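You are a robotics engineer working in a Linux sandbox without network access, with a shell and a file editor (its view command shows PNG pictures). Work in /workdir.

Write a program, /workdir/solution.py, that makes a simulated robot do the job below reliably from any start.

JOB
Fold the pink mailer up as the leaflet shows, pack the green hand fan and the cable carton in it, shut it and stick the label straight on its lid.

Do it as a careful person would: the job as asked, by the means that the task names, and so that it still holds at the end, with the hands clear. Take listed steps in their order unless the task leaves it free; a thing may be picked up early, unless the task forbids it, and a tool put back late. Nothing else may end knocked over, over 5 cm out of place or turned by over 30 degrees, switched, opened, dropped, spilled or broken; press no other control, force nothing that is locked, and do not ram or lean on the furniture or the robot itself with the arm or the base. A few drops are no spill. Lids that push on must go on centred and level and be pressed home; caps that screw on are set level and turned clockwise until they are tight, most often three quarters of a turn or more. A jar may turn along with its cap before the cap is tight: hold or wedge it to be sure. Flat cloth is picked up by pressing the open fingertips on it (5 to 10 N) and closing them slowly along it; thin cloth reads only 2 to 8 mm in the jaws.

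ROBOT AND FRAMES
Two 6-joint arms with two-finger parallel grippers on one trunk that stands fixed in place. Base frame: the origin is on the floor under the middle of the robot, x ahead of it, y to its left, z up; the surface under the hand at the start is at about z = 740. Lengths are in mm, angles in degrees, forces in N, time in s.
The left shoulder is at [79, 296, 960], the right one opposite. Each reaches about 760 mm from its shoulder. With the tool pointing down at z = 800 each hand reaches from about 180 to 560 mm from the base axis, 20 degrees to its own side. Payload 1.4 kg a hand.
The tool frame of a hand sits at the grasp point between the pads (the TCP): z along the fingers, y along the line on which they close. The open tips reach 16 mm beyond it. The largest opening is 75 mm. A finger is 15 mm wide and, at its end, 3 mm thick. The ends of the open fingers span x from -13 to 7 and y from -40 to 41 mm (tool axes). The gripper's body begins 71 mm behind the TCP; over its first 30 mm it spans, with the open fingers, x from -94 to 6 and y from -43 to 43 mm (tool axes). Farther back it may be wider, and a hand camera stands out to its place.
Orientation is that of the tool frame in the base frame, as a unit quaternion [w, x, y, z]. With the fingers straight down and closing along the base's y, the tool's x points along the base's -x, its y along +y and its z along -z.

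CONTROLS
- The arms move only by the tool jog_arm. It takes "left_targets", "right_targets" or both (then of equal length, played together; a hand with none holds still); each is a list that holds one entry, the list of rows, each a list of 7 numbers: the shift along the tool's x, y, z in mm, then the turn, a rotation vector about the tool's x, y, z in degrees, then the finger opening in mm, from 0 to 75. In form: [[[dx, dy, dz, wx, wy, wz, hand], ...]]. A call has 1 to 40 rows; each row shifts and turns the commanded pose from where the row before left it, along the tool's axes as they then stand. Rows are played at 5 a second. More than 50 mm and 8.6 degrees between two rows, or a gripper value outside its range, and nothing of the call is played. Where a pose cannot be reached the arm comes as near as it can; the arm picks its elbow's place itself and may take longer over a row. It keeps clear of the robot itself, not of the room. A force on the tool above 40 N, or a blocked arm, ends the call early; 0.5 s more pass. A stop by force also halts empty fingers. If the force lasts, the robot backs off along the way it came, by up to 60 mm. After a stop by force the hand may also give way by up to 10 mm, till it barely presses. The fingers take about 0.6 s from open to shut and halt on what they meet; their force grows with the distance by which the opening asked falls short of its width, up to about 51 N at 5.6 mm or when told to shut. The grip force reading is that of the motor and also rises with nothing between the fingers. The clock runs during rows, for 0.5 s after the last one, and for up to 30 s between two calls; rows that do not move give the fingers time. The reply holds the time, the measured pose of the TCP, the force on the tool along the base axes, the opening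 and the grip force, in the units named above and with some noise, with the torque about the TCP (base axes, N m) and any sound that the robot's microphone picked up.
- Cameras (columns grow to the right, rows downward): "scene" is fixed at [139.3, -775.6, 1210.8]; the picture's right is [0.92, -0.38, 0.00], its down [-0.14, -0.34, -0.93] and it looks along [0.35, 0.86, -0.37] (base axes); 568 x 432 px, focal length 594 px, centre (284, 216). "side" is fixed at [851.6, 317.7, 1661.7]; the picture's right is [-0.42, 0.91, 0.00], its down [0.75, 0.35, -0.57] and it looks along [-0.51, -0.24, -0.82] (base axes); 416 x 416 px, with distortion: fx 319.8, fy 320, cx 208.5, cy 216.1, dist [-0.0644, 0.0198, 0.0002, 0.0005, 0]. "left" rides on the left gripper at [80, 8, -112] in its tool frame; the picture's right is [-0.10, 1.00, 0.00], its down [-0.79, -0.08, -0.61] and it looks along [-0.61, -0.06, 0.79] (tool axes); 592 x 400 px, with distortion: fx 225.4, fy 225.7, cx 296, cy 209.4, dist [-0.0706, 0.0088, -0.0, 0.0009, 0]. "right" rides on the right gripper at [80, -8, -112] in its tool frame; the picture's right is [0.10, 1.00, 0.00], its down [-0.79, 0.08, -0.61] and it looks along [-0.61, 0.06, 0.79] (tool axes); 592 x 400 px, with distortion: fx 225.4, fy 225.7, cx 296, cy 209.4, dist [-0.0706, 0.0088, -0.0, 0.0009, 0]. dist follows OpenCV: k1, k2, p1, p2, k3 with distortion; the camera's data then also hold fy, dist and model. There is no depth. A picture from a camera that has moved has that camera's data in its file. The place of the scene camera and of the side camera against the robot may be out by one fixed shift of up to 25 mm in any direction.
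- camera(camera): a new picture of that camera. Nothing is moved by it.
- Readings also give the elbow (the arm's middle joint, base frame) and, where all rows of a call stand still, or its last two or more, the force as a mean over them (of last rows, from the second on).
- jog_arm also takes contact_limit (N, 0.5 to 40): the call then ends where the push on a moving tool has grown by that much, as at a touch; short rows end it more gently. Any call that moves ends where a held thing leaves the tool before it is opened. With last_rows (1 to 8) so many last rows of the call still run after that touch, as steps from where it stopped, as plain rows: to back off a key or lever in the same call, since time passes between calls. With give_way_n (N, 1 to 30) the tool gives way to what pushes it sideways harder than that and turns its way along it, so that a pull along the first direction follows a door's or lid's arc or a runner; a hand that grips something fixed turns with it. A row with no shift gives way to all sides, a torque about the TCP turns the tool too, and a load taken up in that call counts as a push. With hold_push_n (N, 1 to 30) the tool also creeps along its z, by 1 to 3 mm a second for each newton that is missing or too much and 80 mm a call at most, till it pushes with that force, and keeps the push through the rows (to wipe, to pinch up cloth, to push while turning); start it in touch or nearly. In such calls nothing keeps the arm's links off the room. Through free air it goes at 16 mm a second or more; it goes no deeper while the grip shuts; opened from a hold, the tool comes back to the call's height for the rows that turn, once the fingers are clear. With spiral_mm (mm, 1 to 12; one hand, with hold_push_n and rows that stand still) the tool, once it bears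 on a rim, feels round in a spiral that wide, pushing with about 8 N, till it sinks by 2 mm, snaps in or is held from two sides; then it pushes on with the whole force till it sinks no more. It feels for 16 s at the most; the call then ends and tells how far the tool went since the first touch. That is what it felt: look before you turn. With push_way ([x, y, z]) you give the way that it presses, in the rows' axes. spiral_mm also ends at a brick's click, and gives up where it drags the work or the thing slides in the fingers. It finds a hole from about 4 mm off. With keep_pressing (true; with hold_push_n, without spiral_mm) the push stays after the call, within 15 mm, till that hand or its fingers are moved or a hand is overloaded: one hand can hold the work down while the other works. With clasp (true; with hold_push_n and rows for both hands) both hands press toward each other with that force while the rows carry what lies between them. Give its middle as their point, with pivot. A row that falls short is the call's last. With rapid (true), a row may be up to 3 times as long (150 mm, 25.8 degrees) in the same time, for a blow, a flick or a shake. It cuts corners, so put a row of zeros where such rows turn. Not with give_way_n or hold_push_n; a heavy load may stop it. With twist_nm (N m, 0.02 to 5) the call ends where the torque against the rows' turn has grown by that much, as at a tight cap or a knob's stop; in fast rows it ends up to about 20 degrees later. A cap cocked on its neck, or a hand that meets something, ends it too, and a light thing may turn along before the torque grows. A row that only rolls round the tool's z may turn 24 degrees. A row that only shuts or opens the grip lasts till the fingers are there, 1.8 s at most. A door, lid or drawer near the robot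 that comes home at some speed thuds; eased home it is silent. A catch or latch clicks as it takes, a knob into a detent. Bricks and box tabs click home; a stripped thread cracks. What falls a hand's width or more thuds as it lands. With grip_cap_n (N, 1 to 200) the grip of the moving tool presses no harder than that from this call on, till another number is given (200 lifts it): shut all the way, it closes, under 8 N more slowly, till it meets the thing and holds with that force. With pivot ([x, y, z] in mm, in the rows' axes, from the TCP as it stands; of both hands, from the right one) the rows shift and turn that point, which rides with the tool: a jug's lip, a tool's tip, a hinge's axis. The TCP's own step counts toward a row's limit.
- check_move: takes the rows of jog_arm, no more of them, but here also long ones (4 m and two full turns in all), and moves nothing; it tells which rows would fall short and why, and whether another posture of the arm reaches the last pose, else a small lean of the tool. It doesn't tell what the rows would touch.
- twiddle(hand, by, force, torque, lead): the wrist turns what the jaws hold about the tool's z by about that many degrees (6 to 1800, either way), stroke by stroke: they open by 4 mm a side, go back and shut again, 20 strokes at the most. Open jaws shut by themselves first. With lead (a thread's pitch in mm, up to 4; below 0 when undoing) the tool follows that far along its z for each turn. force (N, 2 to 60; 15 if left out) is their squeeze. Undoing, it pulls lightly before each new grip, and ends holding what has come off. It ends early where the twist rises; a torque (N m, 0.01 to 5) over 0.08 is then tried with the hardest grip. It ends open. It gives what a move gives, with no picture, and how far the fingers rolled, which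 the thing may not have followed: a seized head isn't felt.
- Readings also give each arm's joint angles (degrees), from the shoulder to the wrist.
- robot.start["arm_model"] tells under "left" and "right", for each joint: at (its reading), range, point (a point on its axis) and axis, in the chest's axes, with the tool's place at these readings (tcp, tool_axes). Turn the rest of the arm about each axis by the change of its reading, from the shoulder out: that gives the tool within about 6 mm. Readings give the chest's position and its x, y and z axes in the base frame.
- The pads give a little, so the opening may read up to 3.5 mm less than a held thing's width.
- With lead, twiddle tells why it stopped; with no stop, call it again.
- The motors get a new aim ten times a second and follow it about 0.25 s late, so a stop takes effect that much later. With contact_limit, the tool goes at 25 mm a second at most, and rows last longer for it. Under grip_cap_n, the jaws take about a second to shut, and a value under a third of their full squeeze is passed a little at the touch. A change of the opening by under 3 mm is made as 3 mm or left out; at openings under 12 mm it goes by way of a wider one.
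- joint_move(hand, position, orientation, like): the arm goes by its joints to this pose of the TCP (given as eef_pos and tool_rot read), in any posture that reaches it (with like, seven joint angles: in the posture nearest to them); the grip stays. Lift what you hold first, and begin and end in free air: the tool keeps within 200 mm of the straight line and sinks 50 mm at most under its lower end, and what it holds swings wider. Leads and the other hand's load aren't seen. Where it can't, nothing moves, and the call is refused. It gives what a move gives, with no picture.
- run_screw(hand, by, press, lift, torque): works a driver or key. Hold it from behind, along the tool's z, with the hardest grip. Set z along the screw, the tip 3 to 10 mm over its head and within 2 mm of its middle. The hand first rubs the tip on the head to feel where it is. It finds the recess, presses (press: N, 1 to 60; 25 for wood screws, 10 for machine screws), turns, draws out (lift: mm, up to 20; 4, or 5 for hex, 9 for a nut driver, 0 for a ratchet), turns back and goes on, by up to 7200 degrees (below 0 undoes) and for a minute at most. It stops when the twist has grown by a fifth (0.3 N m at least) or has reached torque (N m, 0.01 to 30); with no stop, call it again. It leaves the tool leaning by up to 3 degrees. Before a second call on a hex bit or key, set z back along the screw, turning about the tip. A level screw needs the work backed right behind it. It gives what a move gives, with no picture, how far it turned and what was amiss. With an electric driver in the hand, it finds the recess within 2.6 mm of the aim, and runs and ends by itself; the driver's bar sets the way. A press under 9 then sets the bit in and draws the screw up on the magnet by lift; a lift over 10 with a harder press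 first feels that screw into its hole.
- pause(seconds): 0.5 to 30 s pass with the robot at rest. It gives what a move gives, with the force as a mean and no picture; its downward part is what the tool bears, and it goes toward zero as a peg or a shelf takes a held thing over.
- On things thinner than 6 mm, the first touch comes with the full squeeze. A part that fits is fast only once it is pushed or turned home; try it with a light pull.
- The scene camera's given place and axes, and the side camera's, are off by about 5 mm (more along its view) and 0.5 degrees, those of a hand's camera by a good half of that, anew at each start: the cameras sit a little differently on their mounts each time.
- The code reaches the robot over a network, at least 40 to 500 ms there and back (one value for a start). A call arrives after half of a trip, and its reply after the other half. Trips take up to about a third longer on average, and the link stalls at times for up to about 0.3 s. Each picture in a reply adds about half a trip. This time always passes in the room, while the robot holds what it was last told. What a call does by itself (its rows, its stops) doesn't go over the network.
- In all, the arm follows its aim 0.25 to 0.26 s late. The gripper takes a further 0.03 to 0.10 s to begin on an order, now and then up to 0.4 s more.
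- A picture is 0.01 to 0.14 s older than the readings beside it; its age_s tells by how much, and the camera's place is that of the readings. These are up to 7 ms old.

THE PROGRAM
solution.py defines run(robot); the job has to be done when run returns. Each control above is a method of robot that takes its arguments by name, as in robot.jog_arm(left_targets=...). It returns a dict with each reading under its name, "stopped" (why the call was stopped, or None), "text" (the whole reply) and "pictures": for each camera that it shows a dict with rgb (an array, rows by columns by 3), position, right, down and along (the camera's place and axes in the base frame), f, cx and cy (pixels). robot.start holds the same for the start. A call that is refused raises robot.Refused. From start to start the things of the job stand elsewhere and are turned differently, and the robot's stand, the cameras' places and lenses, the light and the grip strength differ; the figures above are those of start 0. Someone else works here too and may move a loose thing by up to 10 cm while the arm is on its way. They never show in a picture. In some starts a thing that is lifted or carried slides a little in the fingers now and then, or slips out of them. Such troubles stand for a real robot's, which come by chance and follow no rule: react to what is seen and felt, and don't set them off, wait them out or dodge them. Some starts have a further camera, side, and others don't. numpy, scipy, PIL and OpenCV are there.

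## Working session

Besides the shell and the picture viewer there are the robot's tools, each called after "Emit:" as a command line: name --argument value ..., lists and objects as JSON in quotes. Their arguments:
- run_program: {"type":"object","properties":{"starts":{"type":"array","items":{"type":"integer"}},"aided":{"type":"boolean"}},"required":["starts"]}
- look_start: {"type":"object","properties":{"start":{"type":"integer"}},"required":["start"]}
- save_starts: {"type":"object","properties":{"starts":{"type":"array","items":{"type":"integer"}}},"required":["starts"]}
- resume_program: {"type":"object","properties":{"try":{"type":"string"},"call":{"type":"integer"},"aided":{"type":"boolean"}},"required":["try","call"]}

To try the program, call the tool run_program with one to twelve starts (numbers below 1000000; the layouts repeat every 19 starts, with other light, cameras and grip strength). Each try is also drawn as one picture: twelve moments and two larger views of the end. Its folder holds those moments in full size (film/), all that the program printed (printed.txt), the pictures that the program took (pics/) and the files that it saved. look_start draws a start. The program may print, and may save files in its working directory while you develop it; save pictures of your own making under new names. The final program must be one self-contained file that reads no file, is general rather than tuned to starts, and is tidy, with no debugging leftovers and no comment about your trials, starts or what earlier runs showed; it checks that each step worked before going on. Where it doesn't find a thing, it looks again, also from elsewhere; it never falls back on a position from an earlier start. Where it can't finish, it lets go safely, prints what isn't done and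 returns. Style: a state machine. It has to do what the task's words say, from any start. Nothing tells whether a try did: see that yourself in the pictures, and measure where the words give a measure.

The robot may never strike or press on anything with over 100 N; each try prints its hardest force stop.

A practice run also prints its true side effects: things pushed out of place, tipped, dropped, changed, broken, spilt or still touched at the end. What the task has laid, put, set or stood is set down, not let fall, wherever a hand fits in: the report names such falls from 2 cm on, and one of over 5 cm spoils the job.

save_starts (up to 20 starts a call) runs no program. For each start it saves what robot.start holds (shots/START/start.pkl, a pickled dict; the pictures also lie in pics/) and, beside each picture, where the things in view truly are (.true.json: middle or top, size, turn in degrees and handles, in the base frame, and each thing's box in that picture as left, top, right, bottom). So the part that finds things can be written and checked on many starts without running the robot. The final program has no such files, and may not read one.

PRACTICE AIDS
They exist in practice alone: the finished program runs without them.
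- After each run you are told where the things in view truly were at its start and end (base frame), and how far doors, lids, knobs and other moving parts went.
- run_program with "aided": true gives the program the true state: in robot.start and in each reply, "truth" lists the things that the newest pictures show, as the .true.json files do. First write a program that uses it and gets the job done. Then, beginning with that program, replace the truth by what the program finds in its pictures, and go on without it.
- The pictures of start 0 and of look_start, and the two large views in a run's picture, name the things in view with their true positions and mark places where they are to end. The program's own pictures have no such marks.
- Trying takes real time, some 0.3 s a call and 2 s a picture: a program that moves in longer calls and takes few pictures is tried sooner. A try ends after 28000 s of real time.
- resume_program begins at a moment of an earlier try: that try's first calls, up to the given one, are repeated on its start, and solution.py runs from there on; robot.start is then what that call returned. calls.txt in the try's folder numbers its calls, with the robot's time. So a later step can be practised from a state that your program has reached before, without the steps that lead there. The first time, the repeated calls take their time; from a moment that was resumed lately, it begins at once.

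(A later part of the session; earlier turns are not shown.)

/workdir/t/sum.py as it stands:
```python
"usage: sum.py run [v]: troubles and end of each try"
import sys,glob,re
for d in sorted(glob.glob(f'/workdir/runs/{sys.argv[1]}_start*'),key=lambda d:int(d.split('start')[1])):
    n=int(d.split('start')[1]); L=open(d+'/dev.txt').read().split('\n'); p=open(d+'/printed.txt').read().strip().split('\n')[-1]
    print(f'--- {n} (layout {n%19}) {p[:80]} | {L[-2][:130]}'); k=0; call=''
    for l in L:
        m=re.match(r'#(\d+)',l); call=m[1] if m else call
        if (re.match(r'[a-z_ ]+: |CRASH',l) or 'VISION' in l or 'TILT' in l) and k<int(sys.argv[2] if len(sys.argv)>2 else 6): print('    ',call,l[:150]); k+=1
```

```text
truly, at the start (base frame, mm): pink mailer middle [307.0, -161.0, 741.0], turned -113.0 degrees; green hand fan middle [310.0, 274.0, 761.0], turned -21.0 degrees; pink mailer inside top [310.0, -162.0, 743.0], turned -113.0 degrees; cable carton middle [471.0, 235.0, 749.0], turned 108.0 degrees; label middle [494.0, -436.0, 815.0], turned -105.0 degrees; pink mailer left front ear middle [270.0, 4.0, 741.0], turned to -0.0 degrees (shut 90.0, open 0.0); pink mailer left wall top middle [381.0, 16.0, 741.0], turned to 0.0 degrees (shut 90.0, open 0.0); pink mailer left outer wall middle [365.0, -22.0, 741.0], turned to 0.0 degrees (shut 90.0, open 0.0); pink mailer left inner wall middle [396.0, 53.0, 741.0], turned to 0.0 degrees (shut 90.0, open 0.0); pink mailer right outer wall middle [248.0, -300.0, 741.0], turned to -0.0 degrees (shut 90.0, open 0.0); pink mailer right back ear middle [343.0, -326.0, 741.0], turned to 0.0 degrees (shut 90.0, open 0.0); pink mailer back wall middle [398.0, -199.0, 741.0], turned to -0.0 degrees (shut 90.0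, open 0.0); pink mailer right wall top middle [232.0, -338.0, 741.0], turned to 0.0 degrees (shut 90.0, open 0.0); pink mailer front wall middle [215.0, -123.0, 741.0], turned to 0.0 degrees (shut 90.0, open 0.0); pink mailer right front ear middle [163.0, -250.0, 741.0], turned to -0.0 degrees (shut 90.0, open 0.0); pink mailer right inner wall middle [217.0, -375.0, 741.0], turned to 0.0 degrees (shut 90.0, open 0.0)
truly, at the end (base frame, mm): pink mailer middle [379.0, 7.0, 741.0], turned -91.0 degrees; green hand fan middle [479.0, 436.0, 761.0], turned -121.0 degrees; pink mailer inside top [383.0, 7.0, 743.0], turned -91.0 degrees; cable carton middle [226.0, 355.0, 749.0], turned 90.0 degrees; label middle [494.0, -436.0, 815.0], turned -105.0 degrees; pink mailer left lid wing middle [456.0, 133.0, 876.0], turned to 23.4 degrees (shut 90.0, open 0.0); pink mailer right lid wing middle [463.0, -125.0, 874.0], turned to 0.1 degrees (shut 90.0, open 0.0); pink mailer right wall top middle [376.0, -181.0, 758.0], turned to 64.3 degrees (shut 90.0, open 0.0); pink mailer left wall top middle [382.0, 199.0, 742.0], turned to 0.7 degrees (shut 90.0, open 0.0); pink mailer right inner wall middle [376.0, -146.0, 754.0], turned to 116.7 degrees (shut 90.0, open 0.0); pink mailer left inner wall middle [382.0, 239.0, 742.0], turned to -0.1 degrees (shut 90.0, open 0.0); pink mailer left front ear middle [309.0, 145.0, 776.0], turned to -10.5 degrees (shut 90.0, open 0.0); pink mailer right front ear middle [337.0, -107.0, 782.0], turned to 80.2 degrees (shut 90.0, open 0.0); pink mailer right back ear middle [418.0, -109.0, 782.0], turned to 79.2 degrees (shut 90.0, open 0.0); pink mailer right outer wall middle [376.0, -144.0, 748.0], turned to 10.1 degrees (shut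 90.0, open 0.0); pink mailer left outer wall middle [381.0, 158.0, 741.0], turned to 0.0 degrees (shut 90.0, open 0.0)
truly, parts that move: pink mailer left front ear turns from 90 (shut) to 0 (open) degrees: -0 at the start, -26.4 to -0 on the way, -10.5 at the end; pink mailer left wall top turns from 90 (shut) to 0 (open) degrees: 0 at the start, 0 to 0.7 on the way, 0.7 at the end; pink mailer left outer wall turns from 90 (shut) to 0 (open) degrees: 0 at the start, -0.1 to 0.9 on the way, 0 at the end; pink mailer left inner wall turns from 90 (shut) to 0 (open) degrees: 0 at the start, -0.1 to 0.1 on the way, -0.1 at the end; pink mailer right outer wall turns from 90 (shut) to 0 (open) degrees: -0 at the start, -0.1 to 90.4 on the way, 10.1 at the end; pink mailer right back ear turns from 90 (shut) to 0 (open) degrees: 0 at the start, -38.9 to 153.1 on the way, 79.2 at the end; pink mailer back wall turns from 90 (shut) to 0 (open) degrees: -0 at the start, -1.2 to 151.3 on the way, 86.9 at the end; pink mailer right wall top turns from 90 (shut) to 0 (open) degrees: 0 at the start, 0 to 70.2 on the way, 64.3 at the end
roll_right_side roll_right_side t=731 4 troubles

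start 71: the program ran to its end; ended at 685 s after 358 calls; force stops 0; side effects: none; picture: runs/097_start71/film.png
truly, at the start (base frame, mm): pink mailer middle [351.0, 18.0, 741.0], turned -56.0 degrees; green hand fan middle [257.0, 363.0, 761.0], turned 169.0 degrees; pink mailer inside top [355.0, 20.0, 743.0], turned -56.0 degrees; cable carton middle [426.0, 356.0, 749.0], turned 126.0 degrees; label middle [546.0, -324.0, 815.0], turned -67.0 degrees; pink mailer front wall middle [269.0, -36.0, 742.0], turned to -0.0 degrees (shut 90.0, open 0.0); pink mailer left back ear middle [357.0, 187.0, 741.0], turned to 0.0 degrees (shut 90.0, open 0.0); pink mailer left inner wall middle [223.0, 212.0, 741.0], turned to 0.0 degrees (shut 90.0, open 0.0); pink mailer left wall top middle [245.0, 178.0, 742.0], turned to -0.0 degrees (shut 90.0, open 0.0); pink mailer left outer wall middle [268.0, 144.0, 742.0], turned to 0.0 degrees (shut 90.0, open 0.0); pink mailer right front ear middle [346.0, -150.0, 742.0], turned to -0.0 degrees (shut 90.0, open 0.0); pink mailer left lid wing middle [443.0, 235.0, 741.0], turned to 0.0 degrees (shut 90.0, open 0.0); pink mailer left front ear middle [194.0, 79.0, 742.0], turned to -0.0 degrees (shut 90.0, open 0.0); pink mailer right outer wall middle [435.0, -108.0, 741.0], turned to 0.0 degrees (shut 90.0, open 0.0); pink mailer right wall top middle [458.0, -142.0, 741.0], turned to 0.0 degrees (shut 90.0, open 0.0); pink mailer back wall middle [434.0, 73.0, 741.0], turned to 0.0 degrees (shut 90.0, open 0.0)
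truly, at the end (base frame, mm): pink mailer middle [372.0, 27.0, 741.0], turned -92.0 degrees; green hand fan middle [228.0, 415.0, 761.0], turned -1.0 degrees; pink mailer inside top [376.0, 27.0, 743.0], turned -92.0 degrees; cable carton middle [510.0, 378.0, 749.0], turned 89.0 degrees; label middle [546.0, -324.0, 815.0], turned -67.0 degrees; pink mailer right inner wall middle [366.0, -145.0, 793.0], turned to 69.8 degrees (shut 90.0, open 0.0); pink mailer left lid wing middle [441.0, 153.0, 877.0], turned to 22.9 degrees (shut 90.0, open 0.0); pink mailer right lid wing middle [443.0, -105.0, 876.0], turned to 0.2 degrees (shut 90.0, open 0.0); pink mailer right wall top middle [365.0, -162.0, 759.0], turned to 39.3 degrees (shut 90.0, open 0.0); pink mailer left wall top middle [378.0, 219.0, 742.0], turned to 0.6 degrees (shut 90.0, open 0.0); pink mailer left inner wall middle [379.0, 259.0, 742.0], turned to -0.0 degrees (shut 90.0, open 0.0); pink mailer left front ear middle [308.0, 167.0, 777.0], turned to -6.0 degrees (shut 90.0, open 0.0); pink mailer right back ear middle [406.0, -88.0, 780.0], turned to 80.1 degrees (shut 90.0, open 0.0); pink mailer right front ear middle [330.0, -87.0, 780.0], turned to 77.5 degrees (shut 90.0, open 0.0); pink mailer right outer wall middle [366.0, -123.0, 749.0], turned to 11.3 degrees (shut 90.0, open 0.0); pink mailer left back ear middle [449.0, 162.0, 777.0], turned to -15.0 degrees (shut 90.0, open 0.0)
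truly, parts that move: pink mailer front wall turns from 90 (shut) to 0 (open) degrees: -0 at the start, -0 to 145 on the way, 84.6 at the end; pink mailer left back ear turns from 90 (shut) to 0 (open) degrees: 0 at the start, -34.6 to 0 on the way, -15 at the end; pink mailer left inner wall turns from 90 (shut) to 0 (open) degrees: 0 at the start, 0 to 0.1 on the way, -0 at the end; pink mailer left wall top turns from 90 (shut) to 0 (open) degrees: -0 at the start, -0 to 0.6 on the way, 0.6 at the end; pink mailer left outer wall turns from 90 (shut) to 0 (open) degrees: 0 at the start, -0.1 to 0.3 on the way, -0 at the end; pink mailer right front ear turns from 90 (shut) to 0 (open) degrees: -0 at the start, -19.2 to 150.8 on the way, 77.5 at the end; pink mailer left lid wing turns from 90 (shut) to 0 (open) degrees: 0 at the start, 0 to 45 on the way, 22.9 at the end; pink mailer left front ear turns from 90 (shut) to 0 (open) degrees: -0 at the start, -19.2 to -0 on the way, -6 at the end
roll_right_side roll_right_side t=681 5 troubles

start 73: the program ran to its end; ended at 918 s after 418 calls; force stops 0; side effects: none; picture: runs/097_start73/film.png
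truly, at the start (base frame, mm): pink mailer middle [319.0, -138.0, 741.0], turned -101.0 degrees; green hand fan middle [451.0, 196.0, 761.0], turned -20.0 degrees; pink mailer inside top [323.0, -139.0, 743.0], turned -101.0 degrees; cable carton middle [315.0, 374.0, 749.0], turned -121.0 degrees; label middle [441.0, -435.0, 815.0], turned -107.0 degrees; pink mailer left front ear middle [249.0, 15.0, 741.0], turned to -0.0 degrees (shut 90.0, open 0.0); pink mailer right outer wall middle [291.0, -286.0, 741.0], turned to -0.0 degrees (shut 90.0, open 0.0); pink mailer left wall top middle [355.0, 50.0, 741.0], turned to -0.0 degrees (shut 90.0, open 0.0); pink mailer left outer wall middle [347.0, 10.0, 741.0], turned to -0.0 degrees (shut 90.0, open 0.0); pink mailer right back ear middle [389.0, -292.0, 741.0], turned to 0.0 degrees (shut 90.0, open 0.0); pink mailer left inner wall middle [362.0, 90.0, 741.0], turned to 0.0 degrees (shut 90.0, open 0.0); pink mailer back wall middle [416.0, -157.0, 741.0], turned to -0.0 degrees (shut 90.0, open 0.0); pink mailer right wall top middle [283.0, -327.0, 741.0], turned to 0.0 degrees (shut 90.0, open 0.0); pink mailer right front ear middle [197.0, -255.0, 741.0], turned to -0.0 degrees (shut 90.0, open 0.0); pink mailer front wall middle [222.0, -120.0, 741.0], turned to 0.0 degrees (shut 90.0, open 0.0); pink mailer right inner wall middle [275.0, -366.0, 741.0], turned to 0.0 degrees (shut 90.0, open 0.0)
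truly, at the end (base frame, mm): pink mailer middle [377.0, 37.0, 741.0], turned -90.0 degrees; label middle [382.0, 38.0, 816.0], turned -91.0 degrees; pink mailer front wall middle [315.0, 37.0, 779.0], turned to 89.3 degrees (shut 90.0, open 0.0); pink mailer tuck flap middle [318.0, 37.0, 778.0], turned to 88.5 degrees (shut 90.0, open 0.0); pink mailer lid middle [377.0, 37.0, 814.0], turned to 91.2 degrees (shut 90.0, open 0.0); pink mailer left wall top middle [377.0, 147.0, 816.0], turned to 90.8 degrees (shut 90.0, open 0.0); pink mailer left lid wing middle [378.0, 138.0, 786.0], turned to 91.6 degrees (shut 90.0, open 0.0); pink mailer left inner wall middle [377.0, 143.0, 779.0], turned to 88.7 degrees (shut 90.0, open 0.0); pink mailer left outer wall middle [377.0, 150.0, 779.0], turned to 89.6 degrees (shut 90.0, open 0.0); pink mailer back wall middle [437.0, 37.0, 779.0], turned to 91.0 degrees (shut 90.0, open 0.0); pink mailer right wall top middle [377.0, -73.0, 817.0], turned to 86.1 degrees (shut 90.0, open 0.0); pink mailer right lid wing middle [378.0, -64.0, 786.0], turned to 91.9 degrees (shut 90.0, open 0.0); pink mailer right inner wall middle [377.0, -70.0, 780.0], turned to 93.4 degrees (shut 90.0, open 0.0); pink mailer right outer wall middle [377.0, -77.0, 779.0], turned to 89.7 degrees (shut 90.0, open 0.0)
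truly, parts that move: pink mailer left front ear turns from 90 (shut) to 0 (open) degrees: -0 at the start, -24 to 156.1 on the way, 89.5 at the end; pink mailer right outer wall turns from 90 (shut) to 0 (open) degrees: -0 at the start, -0.1 to 90.3 on the way, 89.7 at the end; pink mailer left wall top turns from 90 (shut) to 0 (open) degrees: -0 at the start, -0 to 99.3 on the way, 90.8 at the end; pink mailer left outer wall turns from 90 (shut) to 0 (open) degrees: -0 at the start, -0.1 to 90.3 on the way, 89.6 at the end; pink mailer right back ear turns from 90 (shut) to 0 (open) degrees: 0 at the start, -38.2 to 154.4 on the way, 90 at the end; pink mailer left inner wall turns from 90 (shut) to 0 (open) degrees: 0 at the start, 0 to 107.3 on the way, 88.7 at the end; pink mailer back wall turns from 90 (shut) to 0 (open) degrees: -0 at the start, -1.2 to 151.1 on the way, 91 at the end; pink mailer right wall top turns from 90 (shut) to 0 (open) degrees: 0 at the start, 0 to 87.7 on the way, 86.1 at the end
free_label free_label t=917 5 troubles

start 74: the program ran to its end; ended at 1032 s after 487 calls; force stops 0; side effects: none; picture: runs/097_start74/film.png
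truly, at the start (base frame, mm): pink mailer middle [369.0, 75.0, 741.0], turned -88.0 degrees; green hand fan middle [432.0, 439.0, 761.0], turned -150.0 degrees; pink mailer inside top [373.0, 76.0, 743.0], turned -88.0 degrees; cable carton middle [605.0, 401.0, 749.0], turned -83.0 degrees; label middle [514.0, -243.0, 815.0], turned -90.0 degrees; pink mailer right front ear middle [277.0, -66.0, 741.0], turned to -0.0 degrees (shut 90.0, open 0.0); pink mailer front wall middle [270.0, 71.0, 741.0], turned to 0.0 degrees (shut 90.0, open 0.0); pink mailer right outer wall middle [375.0, -75.0, 741.0], turned to -0.0 degrees (shut 90.0, open 0.0); pink mailer right wall top middle [377.0, -116.0, 741.0], turned to 0.0 degrees (shut 90.0, open 0.0); pink mailer right inner wall middle [378.0, -156.0, 741.0], turned to 0.0 degrees (shut 90.0, open 0.0); pink mailer right back ear middle [472.0, -58.0, 741.0], turned to 0.0 degrees (shut 90.0, open 0.0); pink mailer back wall middle [468.0, 80.0, 741.0], turned to -0.0 degrees (shut 90.0, open 0.0); pink mailer left front ear middle [265.0, 209.0, 741.0], turned to -0.0 degrees (shut 90.0, open 0.0); pink mailer left outer wall middle [363.0, 226.0, 741.0], turned to 0.0 degrees (shut 90.0, open 0.0); pink mailer left wall top middle [361.0, 267.0, 741.0], turned to 0.0 degrees (shut 90.0, open 0.0); pink mailer left back ear middle [461.0, 217.0, 741.0], turned to 0.0 degrees (shut 90.0, open 0.0)
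truly, at the end (base frame, mm): label middle [392.0, 95.0, 820.0], turned -91.0 degrees; pink mailer tuck flap middle [330.0, 92.0, 786.0], turned to 92.3 degrees (shut 90.0, open 0.0); pink mailer front wall middle [327.0, 92.0, 779.0], turned to 89.3 degrees (shut 90.0, open 0.0); pink mailer lid middle [389.0, 93.0, 818.0], turned to 87.3 degrees (shut 90.0, open 0.0); pink mailer left wall top middle [387.0, 203.0, 817.0], turned to 90.2 degrees (shut 90.0, open 0.0); pink mailer left lid wing middle [387.0, 194.0, 790.0], turned to 91.1 degrees (shut 90.0, open 0.0); pink mailer left outer wall middle [387.0, 206.0, 779.0], turned to 89.6 degrees (shut 90.0, open 0.0); pink mailer back wall middle [449.0, 94.0, 779.0], turned to 91.0 degrees (shut 90.0, open 0.0); pink mailer right wall top middle [390.0, -17.0, 817.0], turned to 81.9 degrees (shut 90.0, open 0.0); pink mailer right lid wing middle [389.0, -8.0, 790.0], turned to 92.0 degrees (shut 90.0, open 0.0); pink mailer right outer wall middle [390.0, -21.0, 779.0], turned to 89.7 degrees (shut 90.0, open 0.0); label feeder middle [547.0, -243.0, 777.0], turned -91.0 degrees
truly, parts that move: pink mailer right front ear turns from 90 (shut) to 0 (open) degrees: -0 at the start, -18 to 149.6 on the way, 89.9 at the end; pink mailer front wall turns from 90 (shut) to 0 (open) degrees: 0 at the start, 0 to 144.5 on the way, 89.3 at the end; pink mailer right outer wall turns from 90 (shut) to 0 (open) degrees: -0 at the start, -0.1 to 91.2 on the way, 89.7 at the end; pink mailer right wall top turns from 90 (shut) to 0 (open) degrees: 0 at the start, 0 to 86.2 on the way, 81.9 at the end; pink mailer right inner wall turns from 90 (shut) to 0 (open) degrees: 0 at the start, 0 to 114 on the way, 97.5 at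 the end; pink mailer right back ear turns from 90 (shut) to 0 (open) degrees: 0 at the start, -34 to 153.9 on the way, 89.9 at the end; pink mailer back wall turns from 90 (shut) to 0 (open) degrees: -0 at the start, -1.4 to 149.9 on the way, 91 at the end; pink mailer left front ear turns from 90 (shut) to 0 (open) degrees: -0 at the start, -18 to 155.5 on the way, 89.5 at the end
free_label free_label t=1030 8 troubles
```

```bash
cd /workdir; ls; wc -l p/*.py; python3 t/sum.py 097 2>&1 | cut -c1-220 | head -120
```

```text
b.sh
p
pics
runs
shots
solution.py
src
start0
t
tmp
   236 p/a_geo.py
    74 p/b_mailer.py
   145 p/c0_see.py
   283 p/c1_track.py
   127 p/d_plan.py
   102 p/e_arms.py
   195 p/f_ways.py
    74 p/g_goods.py
    59 p/h_label.py
   220 p/i_bench.py
   579 p/j_job.py
    30 p/k_run.py
   140 p/x_dev.py
     2 p/y_exp.py
  2266 total
--- 57 (layout 0) fold_right_ears fold_right_ears t=346 7 troubles | fan[-150.  342.   21.] yaw0 tilt4 carton[128. 333.   9.] yaw-170 tilt0 label[ 127. -380.   75.] yaw-107 tilt0
     161 fold_right_ears: the right back ear fold stands at -15 degrees
     177 fold_right_ears: the right arm cannot make that move
     190 while recovering: the right arm cannot make that move
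     190 fold_right_ears: the right arm cannot make that move
     199 while recovering: the right arm cannot make that move
     199 fold_right_ears: the right arm cannot make that move
--- 58 (layout 1) roll_left_side roll_left_side t=615 10 troubles | fan[139. 233.  21.] yaw-32 tilt4 carton[-138.  213.    9.] yaw87 tilt0 label[  28. -590.   75.] yaw-104 tilt0
     42 lift_wing: the move was stopped: out of reach
     64 lift_wing: the move was stopped: stopped in row 9 (left hand): the force on the tool passed its limit at 40 N (the readings are from after the stop); 
     93 raise_front_wall: the move was stopped: stopped in row 8 (left hand): the force on the tool passed its limit at 40 N (the readings are from after the 
     221   VISION Rtop 15 is 6
     221   VISION Rinn 4 is 13
     274 roll_left_side: the move was stopped: out of reach
--- 60 (layout 3) roll_left_side roll_left_side t=541 9 troubles | fan[105. 271.  21.] yaw-100 tilt4 carton[-64. 225.   9.] yaw50 tilt0 label[ 390. -556.   75.] yaw-33 tilt0
     163 fold_right_ears: the right back ear fold stands at 1 degrees
     268 roll_left_side: the move was stopped: out of reach
     282 while recovering: the move was stopped: out of reach
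     283 roll_left_side: the move was stopped: out of reach
     288 #288 trouble Lfe=78/90 Lbe=80/90? Lout=-0/90 Ltop=15/91 Linn=5/90 box[359. 108.   1.] err[  8.8 -21.6  -1.8] TILT4
     288 while recovering: the move was stopped: out of reach
--- 61 (layout 4) roll_right_side roll_right_side t=603 4 troubles | fan[ 41. 452.  21.] yaw-90 tilt4 carton[223. 437.   9.] yaw150 tilt0 label[ 130. -428.   75.] yaw-98 tilt0
     181 roll_right_side: the tabs of the right side wall have not clicked
     215 roll_right_side: the tabs of the right side wall have not clicked
     252   VISION Rout 40 is 13
     252 roll_right_side: the tabs of the right side wall have not clicked
     289 roll_right_side: the tabs of the right side wall have not clicked
--- 62 (layout 5) done press_label t=1189 4 troubles | fan?[-4.  7. 24.] yaw-179 tilt4 carton?[ 1. 49. 40.] yaw0 tilt4 label[ 4.  0. 80.] yaw-91 tilt1
     24 clear_table: the move was stopped: stopped in row 18 (left hand): the held thing left the tool; the commanded pose is now the measured one
     267   VISION Lbe 71 is 81
     277   VISION Lbe 71 is 81
     373 shut_lid: the lid fold stands at 81 degrees
     409 shut_lid: the lid fold stands at 85 degrees
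     445 shut_lid: the lid fold stands at 85 degrees
--- 65 (layout 8) bend_tuck bend_tuck t=723 4 troubles | fan[-4.  9. 24.] yaw177 tilt4 carton[-1. 54. 41.] yaw-180 tilt4 label[ 228. -290.   75.] yaw-114 tilt0
     305 bend_tuck: the left arm cannot make that move
     322 bend_tuck: the left arm cannot make that move
     339 bend_tuck: the left arm cannot make that move
     356 bend_tuck: the left arm cannot make that move
--- 66 (layout 9) fold_left_ears fold_left_ears t=517 4 troubles | fan[-101.  399.   21.] yaw-28 tilt4 carton[123. 348.   9.] yaw92 tilt0 label[ 141. -439.   75.] yaw-61 tilt0
     216 fold_left_ears: the left arm cannot make that move
     228 fold_left_ears: the left arm cannot make that move
     243 fold_left_ears: the left arm cannot make that move
     258 fold_left_ears: the left arm cannot make that move
--- 68 (layout 11) roll_left_side roll_left_side t=631 6 troubles | fan[151. 351.  21.] yaw-93 tilt4 carton[310. 278.   9.] yaw55 tilt0 label[ 132. -559.   75.] yaw-70 tilt0
     113   VISION lid -9 is 0
     160 fold_right_ears: the right back ear fold stands at 1 degrees
     259 roll_left_side: the move was stopped: out of reach
     270 while recovering: the move was stopped: out of reach
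     271 roll_left_side: the move was stopped: stopped in row 10 (left hand): the force on the tool passed its limit at 40 N (the readings are from after the s
     276 #276 trouble Lfe=74/90 Lbe=78/90? Lout=1/90 Ltop=14/87 Linn=1/93 box[346. 159.   6.] err[  25.6 -151.2   -7.7] TILT7
--- 70 (layout 13) roll_right_side roll_right_side t=731 4 troubles | fan[ 92. 431.  21.] yaw-120 tilt4 carton[-159.  345.    9.] yaw91 tilt0 label[ 123. -441.   75.] yaw-104 tilt0
     194 roll_right_side: the tabs of the right side wall have not clicked
     228 roll_right_side: the tabs of the right side wall have not clicked
     265   VISION Rinn 82 is 118
     265 roll_right_side: the tabs of the right side wall have not clicked
     302 roll_right_side: the tabs of the right side wall have not clicked
--- 71 (layout 14) roll_right_side roll_right_side t=681 5 troubles | fan[-157.  383.   21.] yaw1 tilt4 carton[126. 356.   9.] yaw91 tilt0 label[ 186. -345.   75.] yaw-65 tilt0
     42 lift_wing: the move was stopped: out of reach
     213   VISION Rtop 18 is 8
     213   VISION Rinn 4 is 14
     213 roll_right_side: the tabs of the right side wall have not clicked
     247 roll_right_side: the tabs of the right side wall have not clicked
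     284   VISION Rout 38 is 11
--- 73 (layout 16) free_label free_label t=917 5 troubles | fan?[-2.  5. 24.] yaw179 tilt4 carton?[ 3. 54. 40.] yaw-179 tilt4 label[ 5.  1. 76.] yaw-91 tilt2
     280 fold_wings: the right wing fold stands at 49 degrees
     369 free_label: the move was stopped: out of reach
     382 free_label: the move was stopped: out of reach
     394 free_label: the move was stopped: out of reach
     406 free_label: the move was stopped: out of reach
--- 74 (layout 17) free_label free_label t=1030 8 troubles | fan?[-2. 14. 24.] yaw179 tilt4 carton?[ 4. 59. 40.] yaw-179 tilt4 label[ 3.  2. 80.] yaw-92 tilt2
     233 fold_left_ears: the left arm cannot reach that far
     245 fold_left_ears: the left arm cannot reach that far
     260 fold_left_ears: the left arm cannot reach that far
     349 fold_wings: the right wing fold stands at 52 degrees
     438 free_label: the move was stopped: out of reach
     451 free_label: the move was stopped: out of reach
```

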